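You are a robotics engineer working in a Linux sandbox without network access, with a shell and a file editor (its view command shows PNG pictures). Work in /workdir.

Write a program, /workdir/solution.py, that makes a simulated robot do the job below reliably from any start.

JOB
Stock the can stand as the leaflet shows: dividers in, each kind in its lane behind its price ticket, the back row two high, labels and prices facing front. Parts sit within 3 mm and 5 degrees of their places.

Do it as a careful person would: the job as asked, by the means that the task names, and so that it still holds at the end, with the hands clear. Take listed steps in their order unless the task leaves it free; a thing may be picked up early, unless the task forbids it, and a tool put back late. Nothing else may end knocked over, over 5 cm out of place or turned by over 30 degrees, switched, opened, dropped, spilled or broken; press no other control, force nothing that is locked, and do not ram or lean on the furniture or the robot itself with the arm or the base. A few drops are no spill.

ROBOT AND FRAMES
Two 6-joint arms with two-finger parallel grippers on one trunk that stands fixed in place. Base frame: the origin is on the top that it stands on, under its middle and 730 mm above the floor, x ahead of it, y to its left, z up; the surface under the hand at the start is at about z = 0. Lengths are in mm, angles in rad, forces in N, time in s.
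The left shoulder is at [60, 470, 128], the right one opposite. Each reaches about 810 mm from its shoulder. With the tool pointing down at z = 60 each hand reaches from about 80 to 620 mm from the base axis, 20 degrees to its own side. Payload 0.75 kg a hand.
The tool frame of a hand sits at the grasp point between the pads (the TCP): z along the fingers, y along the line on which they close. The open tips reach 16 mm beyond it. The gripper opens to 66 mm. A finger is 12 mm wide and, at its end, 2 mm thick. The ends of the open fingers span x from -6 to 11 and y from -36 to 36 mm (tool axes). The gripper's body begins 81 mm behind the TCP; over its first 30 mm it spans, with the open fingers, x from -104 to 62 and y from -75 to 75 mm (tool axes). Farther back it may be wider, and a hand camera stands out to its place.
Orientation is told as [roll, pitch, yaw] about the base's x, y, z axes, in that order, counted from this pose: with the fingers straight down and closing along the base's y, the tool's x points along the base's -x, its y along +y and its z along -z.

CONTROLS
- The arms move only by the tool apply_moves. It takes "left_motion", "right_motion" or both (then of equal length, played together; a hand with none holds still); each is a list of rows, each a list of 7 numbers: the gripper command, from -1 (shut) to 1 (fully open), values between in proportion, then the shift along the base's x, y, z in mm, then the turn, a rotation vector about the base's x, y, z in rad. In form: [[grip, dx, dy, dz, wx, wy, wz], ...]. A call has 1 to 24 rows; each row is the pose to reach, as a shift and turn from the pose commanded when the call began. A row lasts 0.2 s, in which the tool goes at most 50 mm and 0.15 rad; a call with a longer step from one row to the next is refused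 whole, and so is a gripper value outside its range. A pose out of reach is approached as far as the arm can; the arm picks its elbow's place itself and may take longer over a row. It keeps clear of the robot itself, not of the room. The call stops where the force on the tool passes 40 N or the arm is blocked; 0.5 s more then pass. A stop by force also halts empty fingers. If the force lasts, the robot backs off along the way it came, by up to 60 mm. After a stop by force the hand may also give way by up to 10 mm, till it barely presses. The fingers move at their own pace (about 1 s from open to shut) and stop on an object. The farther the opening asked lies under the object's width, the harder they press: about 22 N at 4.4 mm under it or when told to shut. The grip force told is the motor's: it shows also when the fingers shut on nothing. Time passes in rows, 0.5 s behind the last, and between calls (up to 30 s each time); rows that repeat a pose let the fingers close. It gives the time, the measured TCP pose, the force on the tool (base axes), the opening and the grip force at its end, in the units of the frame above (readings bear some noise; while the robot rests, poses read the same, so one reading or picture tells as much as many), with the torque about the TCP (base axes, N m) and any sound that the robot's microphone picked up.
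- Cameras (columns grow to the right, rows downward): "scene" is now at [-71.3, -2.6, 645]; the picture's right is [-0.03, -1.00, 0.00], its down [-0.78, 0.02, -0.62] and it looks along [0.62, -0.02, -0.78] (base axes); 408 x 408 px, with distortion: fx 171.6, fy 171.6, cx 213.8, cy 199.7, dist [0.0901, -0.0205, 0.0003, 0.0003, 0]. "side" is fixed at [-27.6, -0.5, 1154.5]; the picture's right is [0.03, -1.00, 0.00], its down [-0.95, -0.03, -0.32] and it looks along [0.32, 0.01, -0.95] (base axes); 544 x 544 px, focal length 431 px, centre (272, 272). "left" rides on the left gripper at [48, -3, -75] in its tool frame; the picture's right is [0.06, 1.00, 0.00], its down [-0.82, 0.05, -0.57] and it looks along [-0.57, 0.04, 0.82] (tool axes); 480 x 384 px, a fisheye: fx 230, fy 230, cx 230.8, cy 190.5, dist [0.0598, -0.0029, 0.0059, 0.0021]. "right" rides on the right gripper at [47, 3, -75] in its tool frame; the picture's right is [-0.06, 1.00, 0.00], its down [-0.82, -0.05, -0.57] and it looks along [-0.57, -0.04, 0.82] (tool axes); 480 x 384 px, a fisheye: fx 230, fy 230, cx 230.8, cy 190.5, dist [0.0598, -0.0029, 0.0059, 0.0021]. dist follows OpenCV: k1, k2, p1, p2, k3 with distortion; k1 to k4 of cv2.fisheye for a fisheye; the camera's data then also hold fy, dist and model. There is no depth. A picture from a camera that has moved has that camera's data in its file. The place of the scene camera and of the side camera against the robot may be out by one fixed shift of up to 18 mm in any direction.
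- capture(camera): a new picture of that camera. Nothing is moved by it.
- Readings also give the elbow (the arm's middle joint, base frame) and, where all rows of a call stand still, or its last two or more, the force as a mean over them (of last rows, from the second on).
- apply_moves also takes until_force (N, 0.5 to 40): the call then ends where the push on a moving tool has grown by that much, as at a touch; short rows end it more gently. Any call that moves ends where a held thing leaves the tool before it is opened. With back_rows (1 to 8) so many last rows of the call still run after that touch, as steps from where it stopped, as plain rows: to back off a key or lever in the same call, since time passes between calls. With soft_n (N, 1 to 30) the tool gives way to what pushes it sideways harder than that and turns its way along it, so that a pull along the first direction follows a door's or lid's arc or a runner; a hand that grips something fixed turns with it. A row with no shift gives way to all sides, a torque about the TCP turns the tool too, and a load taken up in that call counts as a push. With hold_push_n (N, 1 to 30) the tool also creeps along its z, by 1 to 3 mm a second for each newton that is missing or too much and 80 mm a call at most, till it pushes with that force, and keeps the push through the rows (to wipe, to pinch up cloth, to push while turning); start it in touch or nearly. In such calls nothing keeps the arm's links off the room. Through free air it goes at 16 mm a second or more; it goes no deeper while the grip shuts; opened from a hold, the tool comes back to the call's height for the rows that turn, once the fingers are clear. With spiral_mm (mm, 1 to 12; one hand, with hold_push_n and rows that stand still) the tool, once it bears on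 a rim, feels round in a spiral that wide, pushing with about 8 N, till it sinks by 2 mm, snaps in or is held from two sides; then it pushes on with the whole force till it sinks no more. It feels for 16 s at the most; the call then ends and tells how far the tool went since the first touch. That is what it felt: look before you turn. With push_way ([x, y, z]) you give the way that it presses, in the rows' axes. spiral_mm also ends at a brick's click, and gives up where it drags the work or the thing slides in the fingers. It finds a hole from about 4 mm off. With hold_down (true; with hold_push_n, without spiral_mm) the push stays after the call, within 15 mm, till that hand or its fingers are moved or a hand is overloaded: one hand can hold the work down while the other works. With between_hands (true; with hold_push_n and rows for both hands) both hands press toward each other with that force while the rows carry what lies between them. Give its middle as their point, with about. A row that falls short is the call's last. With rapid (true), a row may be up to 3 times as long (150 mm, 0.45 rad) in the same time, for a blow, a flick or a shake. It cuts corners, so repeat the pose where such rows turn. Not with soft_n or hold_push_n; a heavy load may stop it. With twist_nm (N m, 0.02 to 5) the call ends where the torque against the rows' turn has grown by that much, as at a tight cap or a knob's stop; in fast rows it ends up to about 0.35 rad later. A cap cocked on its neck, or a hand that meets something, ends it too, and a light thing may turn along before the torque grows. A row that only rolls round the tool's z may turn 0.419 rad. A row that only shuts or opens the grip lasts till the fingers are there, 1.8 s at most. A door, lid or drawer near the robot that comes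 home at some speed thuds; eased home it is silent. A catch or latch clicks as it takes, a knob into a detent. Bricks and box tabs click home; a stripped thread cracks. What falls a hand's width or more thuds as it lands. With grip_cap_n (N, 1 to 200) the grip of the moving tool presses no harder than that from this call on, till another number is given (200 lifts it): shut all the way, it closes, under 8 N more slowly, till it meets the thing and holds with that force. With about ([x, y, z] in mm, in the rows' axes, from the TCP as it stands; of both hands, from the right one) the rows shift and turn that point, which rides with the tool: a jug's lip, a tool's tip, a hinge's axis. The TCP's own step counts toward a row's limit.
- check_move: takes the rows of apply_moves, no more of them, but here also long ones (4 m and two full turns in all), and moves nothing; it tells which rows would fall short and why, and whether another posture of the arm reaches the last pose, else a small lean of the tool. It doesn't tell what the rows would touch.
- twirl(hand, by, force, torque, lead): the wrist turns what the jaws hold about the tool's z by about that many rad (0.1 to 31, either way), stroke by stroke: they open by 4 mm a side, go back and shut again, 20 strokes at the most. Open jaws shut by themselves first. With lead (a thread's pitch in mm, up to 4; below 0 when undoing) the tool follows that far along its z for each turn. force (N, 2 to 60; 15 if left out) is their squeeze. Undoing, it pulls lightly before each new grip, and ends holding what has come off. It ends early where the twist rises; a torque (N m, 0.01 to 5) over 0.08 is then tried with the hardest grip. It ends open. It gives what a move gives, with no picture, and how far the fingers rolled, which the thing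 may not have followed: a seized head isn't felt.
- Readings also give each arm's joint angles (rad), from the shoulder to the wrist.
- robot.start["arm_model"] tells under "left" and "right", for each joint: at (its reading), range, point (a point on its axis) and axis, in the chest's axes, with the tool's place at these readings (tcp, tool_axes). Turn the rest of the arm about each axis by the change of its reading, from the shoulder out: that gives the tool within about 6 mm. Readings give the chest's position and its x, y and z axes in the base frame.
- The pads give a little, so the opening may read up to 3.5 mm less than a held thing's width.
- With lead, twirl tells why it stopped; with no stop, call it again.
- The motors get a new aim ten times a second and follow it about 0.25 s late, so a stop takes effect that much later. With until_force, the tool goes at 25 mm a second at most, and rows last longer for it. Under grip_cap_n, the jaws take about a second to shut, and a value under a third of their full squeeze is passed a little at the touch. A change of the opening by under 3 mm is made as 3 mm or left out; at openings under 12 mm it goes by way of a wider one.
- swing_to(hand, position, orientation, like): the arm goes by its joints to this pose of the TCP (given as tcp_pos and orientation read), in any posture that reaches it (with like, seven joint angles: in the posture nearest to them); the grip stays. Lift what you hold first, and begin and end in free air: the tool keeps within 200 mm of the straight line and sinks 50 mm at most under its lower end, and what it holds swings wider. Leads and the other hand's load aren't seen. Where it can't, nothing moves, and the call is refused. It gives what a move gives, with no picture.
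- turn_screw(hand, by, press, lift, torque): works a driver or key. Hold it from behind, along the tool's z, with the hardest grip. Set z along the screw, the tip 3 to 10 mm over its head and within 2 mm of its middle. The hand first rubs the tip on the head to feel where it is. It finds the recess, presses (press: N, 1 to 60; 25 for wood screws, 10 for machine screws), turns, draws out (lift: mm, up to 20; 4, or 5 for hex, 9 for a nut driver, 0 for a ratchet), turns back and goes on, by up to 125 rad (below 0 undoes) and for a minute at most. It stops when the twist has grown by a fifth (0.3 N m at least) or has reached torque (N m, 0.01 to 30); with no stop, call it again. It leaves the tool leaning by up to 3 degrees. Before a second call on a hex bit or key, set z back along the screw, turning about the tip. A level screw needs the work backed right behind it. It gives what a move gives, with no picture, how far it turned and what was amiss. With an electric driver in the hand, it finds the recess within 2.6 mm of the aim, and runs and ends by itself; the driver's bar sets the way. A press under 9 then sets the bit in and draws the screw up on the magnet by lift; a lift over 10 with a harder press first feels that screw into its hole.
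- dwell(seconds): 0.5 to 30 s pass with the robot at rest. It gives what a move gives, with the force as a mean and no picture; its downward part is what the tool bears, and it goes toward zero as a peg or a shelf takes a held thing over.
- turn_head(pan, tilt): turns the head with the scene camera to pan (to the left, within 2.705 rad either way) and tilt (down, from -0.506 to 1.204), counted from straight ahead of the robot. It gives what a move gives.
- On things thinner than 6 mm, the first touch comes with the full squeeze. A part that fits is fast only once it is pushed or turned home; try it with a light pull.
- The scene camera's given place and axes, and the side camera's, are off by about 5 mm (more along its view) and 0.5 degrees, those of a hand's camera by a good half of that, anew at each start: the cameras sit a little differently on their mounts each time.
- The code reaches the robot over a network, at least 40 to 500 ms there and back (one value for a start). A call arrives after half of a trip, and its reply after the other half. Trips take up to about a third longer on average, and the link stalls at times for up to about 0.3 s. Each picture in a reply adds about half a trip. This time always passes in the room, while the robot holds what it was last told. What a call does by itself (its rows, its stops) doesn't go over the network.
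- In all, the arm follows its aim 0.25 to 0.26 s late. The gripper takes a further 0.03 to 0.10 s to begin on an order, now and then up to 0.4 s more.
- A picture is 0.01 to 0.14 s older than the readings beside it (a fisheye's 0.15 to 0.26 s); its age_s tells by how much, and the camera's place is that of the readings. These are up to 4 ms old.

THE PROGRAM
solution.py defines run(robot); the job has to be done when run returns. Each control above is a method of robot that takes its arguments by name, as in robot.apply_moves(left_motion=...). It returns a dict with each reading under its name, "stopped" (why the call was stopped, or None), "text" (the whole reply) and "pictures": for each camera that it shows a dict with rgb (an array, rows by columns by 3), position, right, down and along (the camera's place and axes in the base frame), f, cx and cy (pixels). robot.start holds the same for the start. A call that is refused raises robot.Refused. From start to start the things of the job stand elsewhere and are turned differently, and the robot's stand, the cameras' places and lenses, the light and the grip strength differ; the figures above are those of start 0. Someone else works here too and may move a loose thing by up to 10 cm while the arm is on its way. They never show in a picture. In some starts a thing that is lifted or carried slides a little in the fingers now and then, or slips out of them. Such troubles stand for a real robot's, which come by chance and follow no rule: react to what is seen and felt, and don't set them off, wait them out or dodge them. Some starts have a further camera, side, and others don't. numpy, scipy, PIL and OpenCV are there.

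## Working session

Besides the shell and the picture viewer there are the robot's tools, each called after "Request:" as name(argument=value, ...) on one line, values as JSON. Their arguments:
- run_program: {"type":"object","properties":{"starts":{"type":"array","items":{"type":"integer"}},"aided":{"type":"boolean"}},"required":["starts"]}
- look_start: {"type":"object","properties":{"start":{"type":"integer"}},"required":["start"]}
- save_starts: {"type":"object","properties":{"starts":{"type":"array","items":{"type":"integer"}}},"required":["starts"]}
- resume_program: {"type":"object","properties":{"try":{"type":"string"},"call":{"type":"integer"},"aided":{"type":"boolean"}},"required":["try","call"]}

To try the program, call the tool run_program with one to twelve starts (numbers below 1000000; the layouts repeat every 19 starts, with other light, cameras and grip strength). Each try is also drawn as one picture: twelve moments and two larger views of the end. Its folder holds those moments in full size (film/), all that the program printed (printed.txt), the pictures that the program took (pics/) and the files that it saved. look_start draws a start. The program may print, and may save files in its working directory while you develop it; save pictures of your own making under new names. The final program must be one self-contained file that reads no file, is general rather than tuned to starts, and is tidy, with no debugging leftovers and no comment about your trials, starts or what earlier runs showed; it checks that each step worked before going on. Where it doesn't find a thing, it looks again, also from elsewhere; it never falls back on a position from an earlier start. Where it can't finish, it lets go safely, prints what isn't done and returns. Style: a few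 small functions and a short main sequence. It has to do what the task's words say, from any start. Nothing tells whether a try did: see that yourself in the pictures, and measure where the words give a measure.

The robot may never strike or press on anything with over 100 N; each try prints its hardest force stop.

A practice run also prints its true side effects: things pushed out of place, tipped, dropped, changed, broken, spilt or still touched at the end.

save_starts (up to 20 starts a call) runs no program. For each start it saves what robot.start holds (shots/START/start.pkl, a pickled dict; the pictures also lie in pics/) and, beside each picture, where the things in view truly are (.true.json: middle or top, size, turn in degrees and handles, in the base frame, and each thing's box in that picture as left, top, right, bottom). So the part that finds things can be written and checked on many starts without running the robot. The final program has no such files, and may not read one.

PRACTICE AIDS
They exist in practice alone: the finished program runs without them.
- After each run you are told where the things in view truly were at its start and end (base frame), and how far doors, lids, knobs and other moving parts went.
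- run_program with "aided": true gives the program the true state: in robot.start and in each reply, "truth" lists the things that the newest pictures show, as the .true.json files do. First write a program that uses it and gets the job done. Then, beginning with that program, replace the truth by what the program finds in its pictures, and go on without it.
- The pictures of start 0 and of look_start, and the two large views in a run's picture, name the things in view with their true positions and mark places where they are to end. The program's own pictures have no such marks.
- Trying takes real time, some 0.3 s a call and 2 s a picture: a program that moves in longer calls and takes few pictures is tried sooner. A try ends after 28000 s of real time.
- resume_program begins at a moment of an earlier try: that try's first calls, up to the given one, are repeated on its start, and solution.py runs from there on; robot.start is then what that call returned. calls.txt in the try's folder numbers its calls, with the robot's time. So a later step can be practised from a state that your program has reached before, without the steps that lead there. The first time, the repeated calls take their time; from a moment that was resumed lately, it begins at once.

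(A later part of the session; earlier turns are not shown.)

View /workdir/v/a.png

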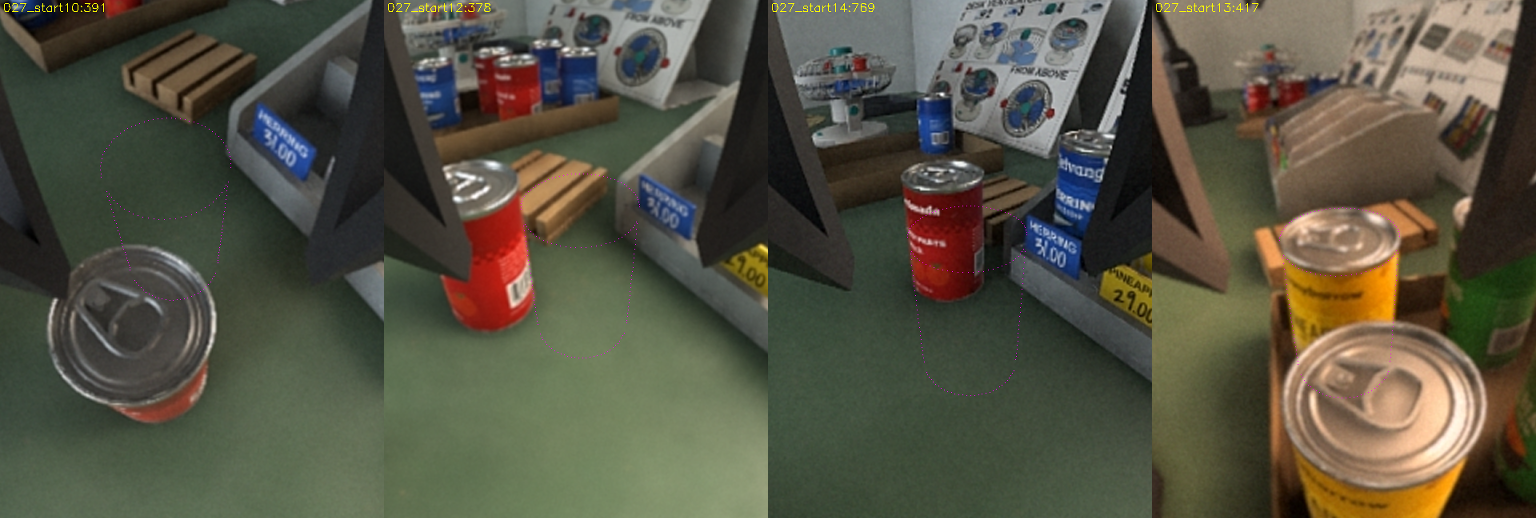

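```bash
cd /workdir && tail -5 gath.log; ps aux | grep python | head; ls; wc -l src/*
```

```text
agent    10075  0.0  0.1   5260  4212 ?        S    16:13   0:00 sh -c python3 gath.py cans.pkl 015 016 018 019 026 027 && python3 gath2.py && python3 t51.py
agent    10105  0.0  0.0   4320  2692 ?        S    16:14   0:00 grep python
__pycache__
ba0.py
build.sh
cans.pkl
core.py
core_old.py
crop.py
dabs.py
dev
fits.py
fits2.py
fits3.py
found.pkl
gains.pkl
gath.log
gath.py
gath2.py
geo.py
hues.pkl
kin.py
kinfits.pkl
kinfits2.pkl
lab.pkl
lab.py
lab_3_bright_pale.pkl
lab_4_bright_pale.pkl
lab_4_pale.pkl
lab_bright_60.pkl
lab_bright_pale_60.pkl
lab_bright_pale_62.pkl
lab_pale_60.pkl
lagfit.pkl
lags.pkl
layouts.pkl
lg
load.py
mklab.py
mklab2.py
mont.py
pba.py
pics
plot.py
ps.pkl
runs
shots
show.py
slips.py
sm
solution.py
src
src_bak_025
src_bak_026
stands.pkl
start0
strips.pkl
surv.py
t1.py
t10.py
t11.py
t12.py
t13.py
t2.py
t20.py
t21.py
t22.py
t23.py
t24.py
t25.py
t26.py
t27.py
t28.py
t29.py
t3.py
t30.py
t31.py
t32.py
t33.py
t34.py
t35.py
t36.py
t37.py
t38.py
t39.py
t4.py
t40.py
t41.py
t42.py
t43.py
t44.py
t45.py
t46.py
t47.py
t48.py
t49.py
t5.py
t50.py
t51.py
t52.py
t53.py
t6.py
t60.py
t61.py
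t62.py
t63.py
t64.py
t65.py
t66.log
t66.py
t67.py
t68.py
t69.py
t7.py
t70.py
t71.py
t72.py
t8.py
t9.py
tr.py
v
vis.py
  115 src/10_geometry.py
  201 src/20_shapes.py
  164 src/30_vision.py
  114 src/35_finding.py
   40 src/36_inks.py
   37 src/37_labels.py
  200 src/40_arm.py
  114 src/50_scene.py
  142 src/60_planning.py
  267 src/70_skills.py
  116 src/80_job.py
 1510 total
```

```bash
cd /workdir && cat src/10_geometry.py src/20_shapes.py src/30_vision.py src/35_finding.py
```

```text
"""Stocks the can stand: dividers, price tickets, back row, front row, top row.

All places are given in the stand's frame: the origin is on the table under the middle of the
stand's front, x points to its back, y to the robot's left, z up. A part's frame has its origin
in the middle of its foot and lies parallel to the stand's when the part is in its place.
"""
import collections
import functools
import itertools

import cv2
import numpy as np
from scipy.linalg import block_diag
from scipy.spatial import ConvexHull
from scipy.spatial.transform import Rotation

DEG = np.pi / 180


# ---------------------------------------------------------------- poses

def pose(shift=(0, 0, 0), turn=(0, 0, 0)):
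    """A 4 x 4 pose from a shift and a rotation vector."""
    T = np.eye(4)
    T[:3, :3] = cv2.Rodrigues(np.array(turn, float))[0]
    T[:3, 3] = shift
    return T


def flat(x, y, z=0.0, yaw=0.0):
    return pose((x, y, z), (0, 0, yaw))


def frame(origin, axes):
    """The pose with this origin and these (rounded) axes."""
    u, _, v = np.linalg.svd(np.array(axes, float).T)
    T = pose(origin)
    T[:3, :3] = u @ v
    return T


def inv(T):
    back = np.eye(4)
    back[:3, :3] = T[:3, :3].T
    back[:3, 3] = -T[:3, :3].T @ T[:3, 3]
    return back


def carry(T, points):
    return np.asarray(points, float) @ T[:3, :3].T + T[:3, 3]


def six(T):
    """A pose as shift and rotation vector."""
    return np.concatenate([T[:3, 3], Rotation.from_matrix(T[:3, :3]).as_rotvec()])


def gap(A, B):
    """The shift and turn that lead from pose A to pose B, in the outer frame's axes."""
    return np.concatenate([B[:3, 3] - A[:3, 3], six(B @ inv(A))[3:]])


def moved(T, step):
    """Pose T shifted, and turned about its own origin, in the outer frame's axes."""
    step = np.concatenate([step, np.zeros(6 - len(step))])
    return pose(T[:3, 3] + step[:3], step[3:]) @ pose(-T[:3, 3]) @ T


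def yaw_of(T):
    return np.arctan2(T[1, 0] - T[0, 1], T[0, 0] + T[1, 1])


def wrap(angle):
    return (angle + np.pi) % (2 * np.pi) - np.pi


def doubt(shift, turn, about=np.eye(4)):
    """Covariance of a pose from deviations (mm, degrees) along the axes of the frame 'about'."""
    R = about[:3, :3]
    lever = np.block([[R, np.cross(about[:3, 3], R.T).T], [np.zeros((3, 3)), R]])
    sigma = np.concatenate([np.broadcast_to(shift, 3), np.broadcast_to(turn, 3) * DEG])
    return lever @ np.diag(sigma ** 2) @ lever.T


DOWN = np.diag([-1.0, 1.0, -1.0, 1.0])


def hand_pose(point, heading, tilt):
    """Fingertips at a point, pointing down and tilted toward the heading; they close across it."""
    return flat(*point, heading) @ pose(turn=(0, -tilt, 0)) @ DOWN


def heading_of(tips):
    return np.arctan2(tips[1, 1], tips[0, 1]) - np.pi / 2


def lean_of(T):
    """The angle between a pose's z axis and the vertical."""
    return np.arccos(min(1.0, abs(T[2, 2])))


def apart(A, B):
    """The distance between two poses, seen from above."""
    return np.linalg.norm(A[:2, 3] - B[:2, 3])


def raised(T, height):
    return moved(T, (0, 0, height))


def between(A, B, pace):
    """Poses on the straight way from A to B, about 'pace' mm apart."""
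    step = gap(A, B)
    count = int(max(np.linalg.norm(step[:3]) / pace, np.linalg.norm(step[3:]) / 0.12)) + 1
    return [moved(A, step * (i + 1) / count) for i in range(count)]

# ---------------------------------------------------------------- shapes of the things

PITCH, LIP_BACK, RAIL_FRONT, RAIL_BACK, WALL_FRONT, WALL_BACK = 68.2, 20.3, 82.4, 100.3, 162.6, 174.9
LIP_TOP, FRONT_FLOOR, RAIL_TOP, BACK_FLOOR, WALL_TOP = 27.1, 17.4, 60.6, 52.9, 100.1
INNER, OUTER, TICKET_SLOT = 132.7, 142.0, 10.2
CAN_RADIUS, CAN_HEIGHT, CAN_FOOT, TICKET_HEIGHT = 26.5, 88.0, 4.0, 40.0
LABEL_RADIUS, LABEL_LOW, LABEL_HIGH = 26.1, 4.1, 83.6
TURNS = np.arange(-180, 180) * DEG
DIVIDER_SIDE = [(-70, 0), (70, 0), (70, 90), (24.5, 90), (-70, 40)]


class Shape:
    """Convex solids, and sample points on the edges that a camera sees of them."""

    def __init__(self, name=""):
        self.name, self.solids, self.lifted, self.plain, self.vivid = name, [], self, False, False
        self.samples, self.shell, self.core = np.zeros((0, 3, 3)), np.zeros((0, 3)), np.zeros((0, 3))

    def solid(self, corners, step=9.0):
        hull = ConvexHull(np.array(corners, float))
        self.solids.append(np.unique(hull.equations.round(6), axis=0))
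        for i, j in {tuple(sorted(pair)) for face in hull.simplices for pair in itertools.combinations(face, 2)}:
            a, b = hull.points[[i, j]]
            self.shell = np.concatenate([self.shell, np.linspace(a, b, int(np.linalg.norm(b - a) / step) + 2)])
        self.shell = self.shell[np.unique((self.shell / 3).round(), axis=0, return_index=True)[1]]
        self.middle = (self.shell.min(0) + self.shell.max(0)) / 2
        self.radius = np.linalg.norm(self.shell - self.middle, axis=1).max()

    def prism(self, side, y0, y1):
        self.solid([(x, y, z) for x, z in side for y in (y0, y1)])

    def box(self, x0, x1, y0, y1, top):
        self.prism([(x0, 0), (x1, 0), (x1, top), (x0, top)], y0, y1)

    def line(self, *corners, dark=(0, 0, 0), step=4.0, weight=1):
        """Adds edges; 'dark' points to their darker side where that is known."""
        for a, b in itertools.pairwise(np.array(corners, float)):
            length = np.linalg.norm(b - a)
            shares = np.linspace(0, 1, max(1, int(length / step)) + 2)[1:-1]
            rows = [(a + share * (b - a), (b - a) / length * step * weight, dark) for share in shares]
            self.samples = np.concatenate([self.samples, rows])

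    def edges(self, eye):
        """The samples (point, step along the edge, darker side) in view; a plain shape shows only its outline."""
        points = self.samples[:, 0]
        return self.samples[~self.hides(eye, points + self.plain * (points - eye), -0.1 if self.plain else -0.3)]

    def skin(self, eye):
        """Points at which the shape shows its colour."""
        return self.core

    def distance(self, points):
        """About how far the points lie outside the shape; negative within it."""
        return np.min([(planes[:, :3] @ points.T + planes[:, 3:]).max(0) for planes in self.solids], 0)

    def hides(self, eye, points, grow):
        """Which points lie behind or within the shape, grown by some mm, as seen from the eye."""
        hit, rays, to_middle = np.zeros(len(points), bool), points - eye, self.middle - eye
        share = np.clip(rays @ to_middle / (rays ** 2).sum(1), 0, 1)
        near = ((share[:, None] * rays - to_middle) ** 2).sum(1) < (self.radius + 3) ** 2
        for planes in self.solids if near.any() else []:
            rate = planes[:, :3] @ rays[near].T
            rate[np.abs(rate) < 1e-9] = 1e-9
            reach = (grow - planes[:, 3] - planes[:, :3] @ eye)[:, None] / rate
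            enter = np.where(rate < 0, reach, 0).max(0, initial=0)
            hit[near] |= enter < np.where(rate > 0, reach, 1).min(0, initial=1)
        return hit


class CanShape(Shape):
    """A can: its outline depends on where it is seen from, and its label's ends are told by their vivid side."""

    def __init__(self):
        super().__init__("can")
        self.solid(np.concatenate([self.ring(TURNS[::24], z, CAN_RADIUS)[:, 0] for z in (0, CAN_HEIGHT)]), 30.0)
        self.heart, self.girth, self.vivid = (0, 0, 55), 27.0, True

    @staticmethod
    def ring(angles, z, radius=LABEL_RADIUS, label=0):
        c, s, z, o = np.broadcast_arrays(np.cos(angles), np.sin(angles), z, 0.0)
        return np.array([radius * c, radius * s, z, -2 * s, 2 * c, o, o, o, o + label]).T.reshape(-1, 3, 3)

    def skin(self, eye):
        half = np.arccos(min(1.0, 1.5 * CAN_RADIUS / np.hypot(eye[0], eye[1])))
        turns = np.arctan2(eye[1], eye[0]) + np.arange(-half, half, 0.15)
        return np.concatenate([self.ring(turns, z)[:, 0] for z in (40, 59, 63, 79)])

    def edges(self, eye):
        facing = np.arctan2(eye[1], eye[0])
        half = np.arccos(min(1.0, CAN_RADIUS / np.hypot(eye[0], eye[1])))
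        turns = np.linspace(-np.pi, np.pi, 80, endpoint=False)
        front = np.abs(turns) < half - 0.15
        parts = [self.ring(facing + turns[front], z, label=side) for z, side in ((LABEL_LOW, 1), (LABEL_HIGH, -1))]
        rim = np.abs(turns) > half if eye[2] > CAN_HEIGHT else front
        parts.append(self.ring(facing + turns[rim], CAN_HEIGHT - 0.5, CAN_RADIUS))
        for side in (-half, half) if half > 0.3 else ():
            parts.append(self.ring(facing + side, np.arange(7, 80, 3.0)))
            parts[-1][:, 1] = (0, 0, 3)
        return np.concatenate(parts)


def stand_shape():
    shape = Shape()
    shape.box(0, LIP_BACK, -INNER, INNER, LIP_TOP)
    shape.box(WALL_FRONT, WALL_BACK, -INNER, INNER, WALL_TOP)
    for x, z in (0, 0), (0, LIP_TOP), (LIP_BACK, LIP_TOP), (WALL_FRONT, WALL_TOP), (WALL_BACK, WALL_TOP):
        shape.line((x, -INNER, z), (x, INNER, z))
    front = [(LIP_BACK, FRONT_FLOOR), (RAIL_FRONT, FRONT_FLOOR), (RAIL_FRONT, RAIL_TOP), (RAIL_BACK, RAIL_TOP)]
    back = [(RAIL_BACK, BACK_FLOOR), (WALL_FRONT, BACK_FLOOR)]
    for lane in range(4):
        middle = (1.5 - lane) * PITCH
        right, left = middle - PITCH / 2 + 3.35, middle + PITCH / 2 - 3.35
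        for (x0, top), (x1, _) in front[:2], front[2:], back:
            shape.box(x0, x1, right, left, top)
        for x, z in front[1:] + back[1:]:
            shape.line((x, right, z), (x, left, z))
        for y, slot in (right, -int(lane < 3)), (left, int(lane > 0)):
            for steps in front, back:
                shape.line(*[(x, y, z) for x, z in steps], dark=(0, slot, 0))
        for side in -1, 1:
            x, y = TICKET_SLOT + 1.8 * side, middle + 25.9 * side
            shape.line((x, middle - 25.9, LIP_TOP), (x, middle + 25.9, LIP_TOP), dark=(-side, 0, 0))
            shape.line((TICKET_SLOT - 2, y, LIP_TOP), (TICKET_SLOT + 2, y, LIP_TOP), dark=(0, -side, 0))
    wall = [(0.3, 0), (WALL_BACK, 0), (WALL_BACK, WALL_TOP), (129.5, WALL_TOP), (0.3, 45.6)]
    inside = [(WALL_FRONT, BACK_FLOOR), (WALL_FRONT, WALL_TOP)] + wall[3:] + [(0.3, LIP_TOP)]
    for side in -1, 1:
        shape.prism(wall, side * INNER, side * OUTER)
        shape.line(*[(x, side * OUTER, z) for x, z in wall + wall[:1]])
        shape.line(*[(x, side * INNER, z) for x, z in inside])
    return shape


def divider_shape():
    shape = Shape("divider")
    shape.prism(DIVIDER_SIDE, -3, 3)
    shape.core = np.array([(x, 0, z) for x in range(-60, 61, 12) for z in range(30, min(86, 71 + x // 2), 10)], float)
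    shape.heart, shape.girth = (0, 0, 60), 4.0
    for y in -3, 3:
        shape.line(*[(x, y, z) for x, z in [(45, 0)] + DIVIDER_SIDE[1:] + [(-70, 0), (-45, 0)]], step=2.5)
    for x, z in DIVIDER_SIDE[0], DIVIDER_SIDE[2]:
        shape.line((x, -2, z), (x, 2, z), step=1.0, weight=4)
    return shape


def ticket_shape(hidden=13):
    """A ticket whose foot is hidden in a slot; 'lifted' is the same without that."""
    shape = Shape("ticket")
    shape.box(-1.5, 1.5, -25, 25, TICKET_HEIGHT)
    shape.core = np.array([(0, y, z) for y in range(-22, 23, 4) for z in range(18, 39, 5)], float)
    shape.heart, shape.girth = (0, 0, 30), 6.0
    for x in -1.5, 1.5:
        shape.line((x, -25, hidden), (x, -25, TICKET_HEIGHT), (x, 25, TICKET_HEIGHT), (x, 25, hidden), step=2.0)
    for y, z in itertools.product((-25, 25), [TICKET_HEIGHT] if hidden else [0, TICKET_HEIGHT]):
        shape.line((-1, y, z), (1, y, z), step=0.6, weight=5 if hidden else 12)
    if hidden:
        shape.lifted, shape.plain = ticket_shape(0), True
    return shape


@functools.cache
def finger_shape(opening):
    """Both fingers in the fingertips' frame: z along them, y as they close, x toward the camera."""
    shape = Shape()
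    wedge = [(x, y, 0) for x in (-4.8, 4.8) for y in (0, 2.3)]
    wedge += [(x, y, z) for x, z, outer in ((15.5, -53, 25), (9, -69, 30), (-30, -69, 30)) for y in (6.7, outer)]
    root = [(15, -53), (23, -59), (25, -67), (21, -77), (17, -100), (-31, -100), (-31, -69)]
    for side in -1, 1:
        put = np.diag([1.0, side, 1.0, 1.0]) @ pose((0, opening / 2, 0))
        shape.solid(carry(put, wedge))
        shape.solid(carry(put, [(x, y, z) for x, z in root for y in (6.5, 33)]))
        shape.line(*carry(put, [(-30, 6.9, -68.7), (-4.8, -0.1, 0), (4.8, -0.1, 0)]), step=1.5)
        shape.line(*carry(put, [(4.8, 2.3, 0), (12.9, 19.25, -39.75)]), step=1.5)
    shape.edges = lambda eye: shape.samples
    return shape


def body_shape():
    """The gripper's body and its camera, in the fingertips' frame."""
    shape = Shape()
    for xs, ys, zs in ((-107, 59), (-75, 75), (-96, -130)), ((30, 60), (-24, 24), (-83, -130)):
        shape.solid(list(itertools.product(xs, ys, zs)), 25.0)
    return shape


def hand_points(opening):
    return np.concatenate([finger_shape(opening).shell, BODY.shell])


def bounds_shape():
    """Room that the hands keep out of: the leaflets behind the work and the neighbouring job on its left."""
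    shape = Shape()
    for foot, y0, y1 in (198, -200, 200), (222, 270, 800):
        shape.solid([(foot + x, y, z) for x, z in ((0, 0), (210, 420), (210, 0)) for y in (y0, y1)], 500.0)
    shape.solid([(x, y, z) for x in (-80, 180) for y, z in ((540, 0), (540, 145), (620, 215), (800, 215), (800, 0))], 500.0)
    return shape


BODY, BOUNDS = body_shape(), bounds_shape()
STAND, DIVIDER, TICKET, CAN = stand_shape(), divider_shape(), ticket_shape(), CanShape()


# ---------------------------------------------------------------- fitting shapes to pictures

class View:
    """A picture, its lens, its camera's pose, and the things known to stand in the way."""

    def __init__(self, picture, white=1.0):
        self.rgb = picture["rgb"]
        self.told = frame(picture["position"], [picture["right"], picture["down"], picture["along"]])
        self.pose = self.told
        self.fisheye = picture.get("model") == "fisheye"
        self.dist = np.concatenate([picture.get("dist", []), np.zeros(4)])
        self.focal = np.array([picture["f"], picture.get("fy", picture["f"])])
        self.centre = np.array([picture["cx"], picture["cy"]]) - 0.5
        smooth = cv2.GaussianBlur(np.float32(self.rgb / white), (0, 0), 0.7)
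        self.hsv = cv2.split(cv2.cvtColor(smooth / 255, cv2.COLOR_RGB2HSV))
        log = np.log(smooth + 40)
        red, green, blue = log.transpose(2, 0, 1)
        self.tones = np.dstack([log.mean(2), 0.7 * (red - green), 0.7 * (blue - (red + green) / 2)])
        self.in_hand, self.around, self.edge_maps = [], [], {}

    def pixels(self, T, points):
        """Where points of the frame T show."""
        local = (inv(self.pose) @ T).astype(np.float32)
        x, y, z = local[:3, :3] @ np.float32(points).reshape(-1, 3).T + local[:3, 3:]
        off, k = np.sqrt(x * x + y * y) + 1e-6, self.dist.tolist()
        t = np.arctan2(off, z) if self.fisheye else np.minimum(off / np.maximum(z, 1e-3), 1.9)
        tt = t * t
        bent = t / off * (1 + tt * (k[0] + tt * (k[1] + self.fisheye * tt * (k[2] + tt * k[3]))))
        return (np.stack([x * bent, y * bent], -1) * self.focal + self.centre).reshape(*np.shape(points)[:-1], 2)

    def inside(self, uv):
        framed = np.all((uv > 4) & (uv < np.array(self.rgb.shape[1::-1]) - 5), -1)
        return framed & (np.linalg.norm(uv - self.centre, axis=-1) < (250 if self.fisheye else 999))

    def eye(self, T):
        return (inv(T) @ self.pose)[:3, 3]

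    def shows(self, T, points, but=None):
        """Which points of the frame T are in the picture and not hidden by anything known."""
        seen = self.inside(self.pixels(T, points))
        blocks = self.around + [(key, shape, self.pose @ P, grow) for key, shape, P, grow in self.in_hand]
        for key, shape, P, grow in blocks:
            if key is not but:
                seen[seen] = ~shape.hides(self.eye(P), carry(inv(P) @ T, points[seen]), grow)
        return seen

    def edge_map(self, blur):
        """Strength of the edges across each of eight directions, less its local level."""
        if blur not in self.edge_maps:
            gx, gy = (cv2.Sobel(self.tones, cv2.CV_32F, i, 1 - i, scale=1 / 8) for i in (1, 0))
            maps = []
            for c, s in [(float(np.cos(a)), float(np.sin(a))) for a in np.arange(8) * np.pi / 8]:
                across, along = ((gx * c + gy * s) ** 2).sum(2), ((gy * c - gx * s) ** 2).sum(2)
                strength = np.maximum(across - 2 * along, 0) / (across + 0.03 ** 2)
                maps.append(cv2.GaussianBlur(strength, (0, 0), blur) - cv2.GaussianBlur(strength, (0, 0), 3 * blur + 1))
            self.edge_maps[blur] = np.array(maps)
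        return self.edge_maps[blur]


def sample(image, uv):
    uv = uv.astype(np.float32)
    return cv2.remap(image, uv[..., 0], uv[..., 1], cv2.INTER_LINEAR, borderMode=cv2.BORDER_REPLICATE)


def outline(view, shape, T, but):
    """The shape's visible edge samples: points, pixels, unit normals, darker side, weight."""
    samples = shape.edges(view.eye(T))
    points, along, dark = samples[view.shows(T, samples[:, 0], but)].transpose(1, 0, 2)
    uv = view.pixels(T, points)
    tangent = (view.pixels(T, points + 0.1 * along) - uv) * 10
    length = np.linalg.norm(tangent, axis=1) + 1e-9
    normal = tangent[:, ::-1] * (-1, 1) / length[:, None]
    darker = np.sign(((view.pixels(T, points + dark) - uv) * normal).sum(1).round(3))
    return points, uv, normal, darker, np.minimum(length / 4, 1)


def edge_peaks(view, uv, normal, darker, reach, vivid):
    """Offsets, strengths and darker sides of the picture's edges along each normal."""
    steps = np.arange(-reach - 2, reach + 3.0)
    line = uv[:, None] + steps[:, None] * normal[:, None]
    profile = sum(sample(view.tones, line + k * normal[:, None, ::-1] * (1, -1)) for k in (-1.5, 0, 1.5)) / 3
    slope = (profile[:, 2:] - profile[:, :-2]) / 2
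    depth = np.hypot(profile[..., 1], profile[..., 2]) if vivid else -profile[..., 0]
    signed = np.maximum(darker[:, None] * (depth[:, 2:] - depth[:, :-2]) / 2, 0)
    rise = np.where(darker[:, None] == 0, np.linalg.norm(slope, axis=2), signed)
    a, b, c = rise[:, :-2], rise[:, 1:-1], rise[:, 2:]
    peak = (b > a) & (b >= c)
    offset = steps[2:-2] + peak * 0.5 * (a - c) / np.minimum(a - 2 * b + c, -1e-9)
    return offset, peak * b ** 2 / (b ** 2 + 0.03 ** 2), -np.tanh(slope[:, 1:-1, 0] / 0.15)


class Fit:
    """A shape's pose in a picture, the share of its outline found there, and how firmly that fixes it."""

    def __init__(self, T, support=0.0, amount=0.0, firmness=np.zeros((6, 6))):
        self.pose, self.support, self.amount, self.firmness = T, support, amount, firmness


def refine(view, shape, start, prior, spread, but, reaches):
    """Draws the shape's outline onto the nearest edges of the picture, weighed against the prior pose.

    Bright things look a little larger than they are; that glow is fitted as a seventh unknown.
    """
    T, pull = start, block_diag(np.linalg.inv(spread), 1 / 0.4 ** 2)
    for reach in reaches:
        points, uv, normal, darker, weight = outline(view, shape, T, but)
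        if len(points) < 8:
            return Fit(start)
        offset, strength, glow = edge_peaks(view, uv, normal, darker, reach, shape.vivid)
        flow = np.stack([((view.pixels(T @ pose(e[:3], e[3:]), points) - uv) * normal).sum(1) / e.sum()
                         for e in np.diag([0.2] * 3 + [0.002] * 3)], 1)
        away, step = np.append(six(inv(prior) @ T), -0.15), np.append(np.zeros(6), 0.15)
        for width in np.geomspace(reach / 2, max(reach / 6, 0.6), 6):
            match = strength * np.exp(-0.5 * ((offset - glow * step[6] - (flow @ step[:6])[:, None]) / width) ** 2)
            found = match.sum(1) + 1e-9
            trust = weight * found / (found + 0.15) / (2 * width) ** 2
            rows = np.column_stack([flow, (match * glow).sum(1) / found])
            normals = rows.T @ (rows * trust[:, None])
            step = np.linalg.solve(normals + pull, rows.T @ (trust * (match * offset).sum(1) / found) - pull @ away)
        T = T @ pose(step[:3], step[3:6])
    firmness = normals[:6, :6] - np.outer(normals[6, :6], normals[6, :6]) / (normals + pull)[6, 6]
    return Fit(T, np.minimum(found, 1) @ weight / weight.sum(), weight.sum(), firmness)


def edge_scores(view, shape, T, steps, but, blur):
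    """How well the shape's outline meets edges after each of many small steps (shift, turn) from T."""
    points, _, normal, _, weight = outline(view, shape, T, but)
    if weight.sum() < 4:
        return np.zeros(len(steps))
    some = np.searchsorted(np.cumsum(weight), np.linspace(0.01, 0.99, min(90, len(points))) * weight.sum())
    way = np.round(np.arctan2(normal[some, 1], normal[some, 0]) * 8 / np.pi).astype(int) % 8
    turns = Rotation.from_rotvec(steps[:, 3:]).as_matrix()
    uv = view.pixels(T, points[some] @ turns.transpose(0, 2, 1) + steps[:, None, :3])
    u, v = np.clip(uv.round().astype(int), 0, np.array(view.rgb.shape[1::-1]) - 1).transpose(2, 0, 1)
    return view.edge_map(blur)[way, v, u].mean(1)


def locate(view, shape, prior, spread, but=None, draws=0):
    """The best fit of a shape near a prior pose; with draws, that many poses of the spread are tried first."""
    starts = [prior]
    if draws:
        steps = np.random.default_rng(0).multivariate_normal(np.zeros(6), spread, draws)
        best = np.argsort(-edge_scores(view, shape, prior, steps, but, 2.0 if view.fisheye else 1.0))[:6]
        starts += [prior @ pose(step[:3], step[3:]) for step in steps[best]]
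    reaches = (8, 4, 3) if view.fisheye else (3, 2)
    fits = [refine(view, shape, start, prior, spread, but, reaches) for start in starts]
    return max(fits, key=lambda fit: fit.support - 0.002 * oddness(prior, fit.pose, spread))


def relocate(view, shape, prior, spread, wide, but, good=0.55):
    """Fits a shape near its prior pose; where that is not good, also much farther from it."""
    fit = locate(view, shape, prior, spread, but, draws=600)
    if fit.support < good:
        far = locate(view, shape, prior, wide, but, draws=6000)
        if far.support > max(0.42, fit.support + 0.1):
            return far
    return fit


def oddness(prior, T, spread):
    away = six(inv(prior) @ T)
    return away @ np.linalg.solve(spread, away)



# ---------------------------------------------------------------- finding the parts

HUES = {"red": (-14, 15, 0.38), "yellow": (38, 60, 0.5), "green": (60, 145, 0.28), "blue": (203, 248, 0.25)}
ACROSS_CELL = np.arange(-9, 10, 3)


def tinted(view, colour):
    """Which pixels of the picture have this colour."""
    hue, saturation, value = view.hsv
    if colour == "white":
        return (saturation < 0.2) & (value > 0.2)
    low, high, least = HUES[colour]
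    return ((hue - low) % 360 < high - low) & (saturation > least) & (value > 0.07)


def tint_counts(view, shape, colour, T, but=None):
    """At how many of its visible points a thing at T shows this colour, and how many are visible."""
    points = shape.skin(view.eye(T))
    u, v = view.pixels(T, points[view.shows(T, points, but)]).round().astype(int).T
    return np.array([tinted(view, colour)[v, u].sum(), len(u)])


def coloured_cells(views, shape, colour, rest):
    """The cells of the table over which the pictures agree in showing this colour."""
    hearts = np.mgrid[-260:380:6, -640:560:6, 0:1].reshape(3, -1).T + (0, 0, carry(rest, shape.heart)[2])
    hearts, yes, no = hearts[BOUNDS.distance(hearts) > 15], 0, 0
    for view in views:
        off = cv2.distanceTransform(np.uint8(~tinted(view, colour)), cv2.DIST_L2, 3)
        distance = np.linalg.norm(hearts - view.pose[:3, 3], axis=1)
        seen = view.shows(np.eye(4), hearts) & (distance < 480)
        near = sample(off, view.pixels(np.eye(4), hearts)[None])[0] * distance / view.focal[0] < shape.girth
        yes, no = yes + (seen & near), no + (seen & ~near)
    return np.unique((hearts[(yes >= 2) & (3 * no <= yes), :2] / 20).round(), axis=0) * 20


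def rough_poses(views, shape, colour, rest, yaws):
    """Poses, best first, at which a thing that rests like this meets the edges of the pictures."""
    turns = [0.0] if len(yaws) == 1 else np.arange(-6, 7, 3) * DEG
    steps = np.array([(x, y, 0, 0, 0, w) for x in ACROSS_CELL for y in ACROSS_CELL for w in turns])
    found = []
    for cell, yaw in itertools.product(coloured_cells(views, shape, colour, rest), yaws):
        T = flat(*cell, 0, yaw) @ pose(-carry(rest, shape.heart) * (1, 1, 0)) @ rest
        own = (steps.reshape(-1, 3) @ T[:3, :3]).reshape(-1, 6)
        scores = np.mean([edge_scores(view, shape, T, own, None, 2.0) for view in nearest(views, T, 3)], 0)
        found.append((scores.max(), moved(T, steps[scores.argmax()])))
    return [T for score, T in sorted(found, key=lambda one: -one[0]) if score > 0.015]


def nearest(views, T, count):
    """The pictures taken nearest to a place from the robot's side of it."""
    return sorted(views, key=lambda view: np.linalg.norm(view.pose[:2, 3] + (110, 0) - T[:2, 3]))[:count]


def judge(views, shape, colour, T):
    """Fits a thing near T in the pictures: its pose, and how well outline and colour bear it out."""
    upright = pose(turn=six(inv(T))[3:])
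    spread = doubt((2.5, 2.5, 1.0), (0.5, 0.5, 0.1 if shape is CAN else 2.5), upright)
    fits = [locate(view, shape, T, spread, draws=200 * (shape is TICKET)) for view in views]
    firmness = sum(fit.firmness for fit in fits) + np.linalg.inv(spread)
    step = np.linalg.solve(firmness, sum(fit.firmness @ six(inv(T) @ fit.pose) for fit in fits))
    T = T @ pose(step[:3], step[3:])
    fits = [locate(view, shape, T, spread / 9) for view in views]
    support = sum(fit.support * fit.amount for fit in fits) / (sum(fit.amount for fit in fits) + 10)
    hits, count = sum(tint_counts(view, shape, colour, T) for view in views)
    return support * min(1.0, hits / (count + 5) / 0.45), T


class Part:
    def __init__(self, shape, colour, T):
        self.shape, self.colour, self.pose = shape, colour, T
        self.placed = self.missing = False

    def __str__(self):
        return f"{self.colour} {self.shape.name}"


def overlaps(views, shape, T):
    """Whether a thing at T would lie within something that the pictures are known to show."""
    points = carry(T, shape.shell * 0.8 + 0.2 * np.array(shape.heart))
    return any(other.distance(carry(inv(P), points)).min() < (0 if other is STAND else 5) for _, other, P, _ in views[0].around)


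def find_parts(views, wanted, rests, hints):
    """Up to so many parts of each shape and colour; the surest come first and hide what is behind them."""
    hints = hints + [(shape, colour, T) for (shape, colour), count in wanted.items() if count
                     for rest, yaws in rests(shape) for T in spaced(rough_poses(views, shape, colour, rest, yaws), 8 + 5 * count)]
    parts, wanted = [], dict(wanted)
    for least in 0.5, 0.42, 0.36:
        hints = [hint for hint in hints if wanted[hint[:2]] and not overlaps(views, hint[0], hint[2])]
        judged = [(*judge(nearest(views, T, 4), shape, colour, T), shape, colour) for shape, colour, T in hints]
        for score, T, shape, colour in sorted(judged, key=lambda one: -one[0]):
            if score > least and wanted[shape, colour] and not overlaps(views, shape, T):
                parts.append(Part(shape, colour, T))
                parts[-1].score = score
                wanted[shape, colour] -= 1
                for view in views:
                    view.around = view.around + [(parts[-1], shape, T, 1.0)]
    return parts


def spaced(poses, count):
    """The first poses of a list that lie apart from each other."""
    kept = []
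    for T in poses:
        if len(kept) < count and all(np.linalg.norm(T[:3, 3] - U[:3, 3]) > 9 for U in kept):
            kept.append(T)
    return kept


def standing(shape):
    """How a part stands in its tray or rack: its pose over the origin, and the turns to try."""
    return [(flat(0, 0, 4), [0.0])] if shape is CAN else [(flat(0, 0, 7), np.arange(-45, 46, 15) * DEG)]
```

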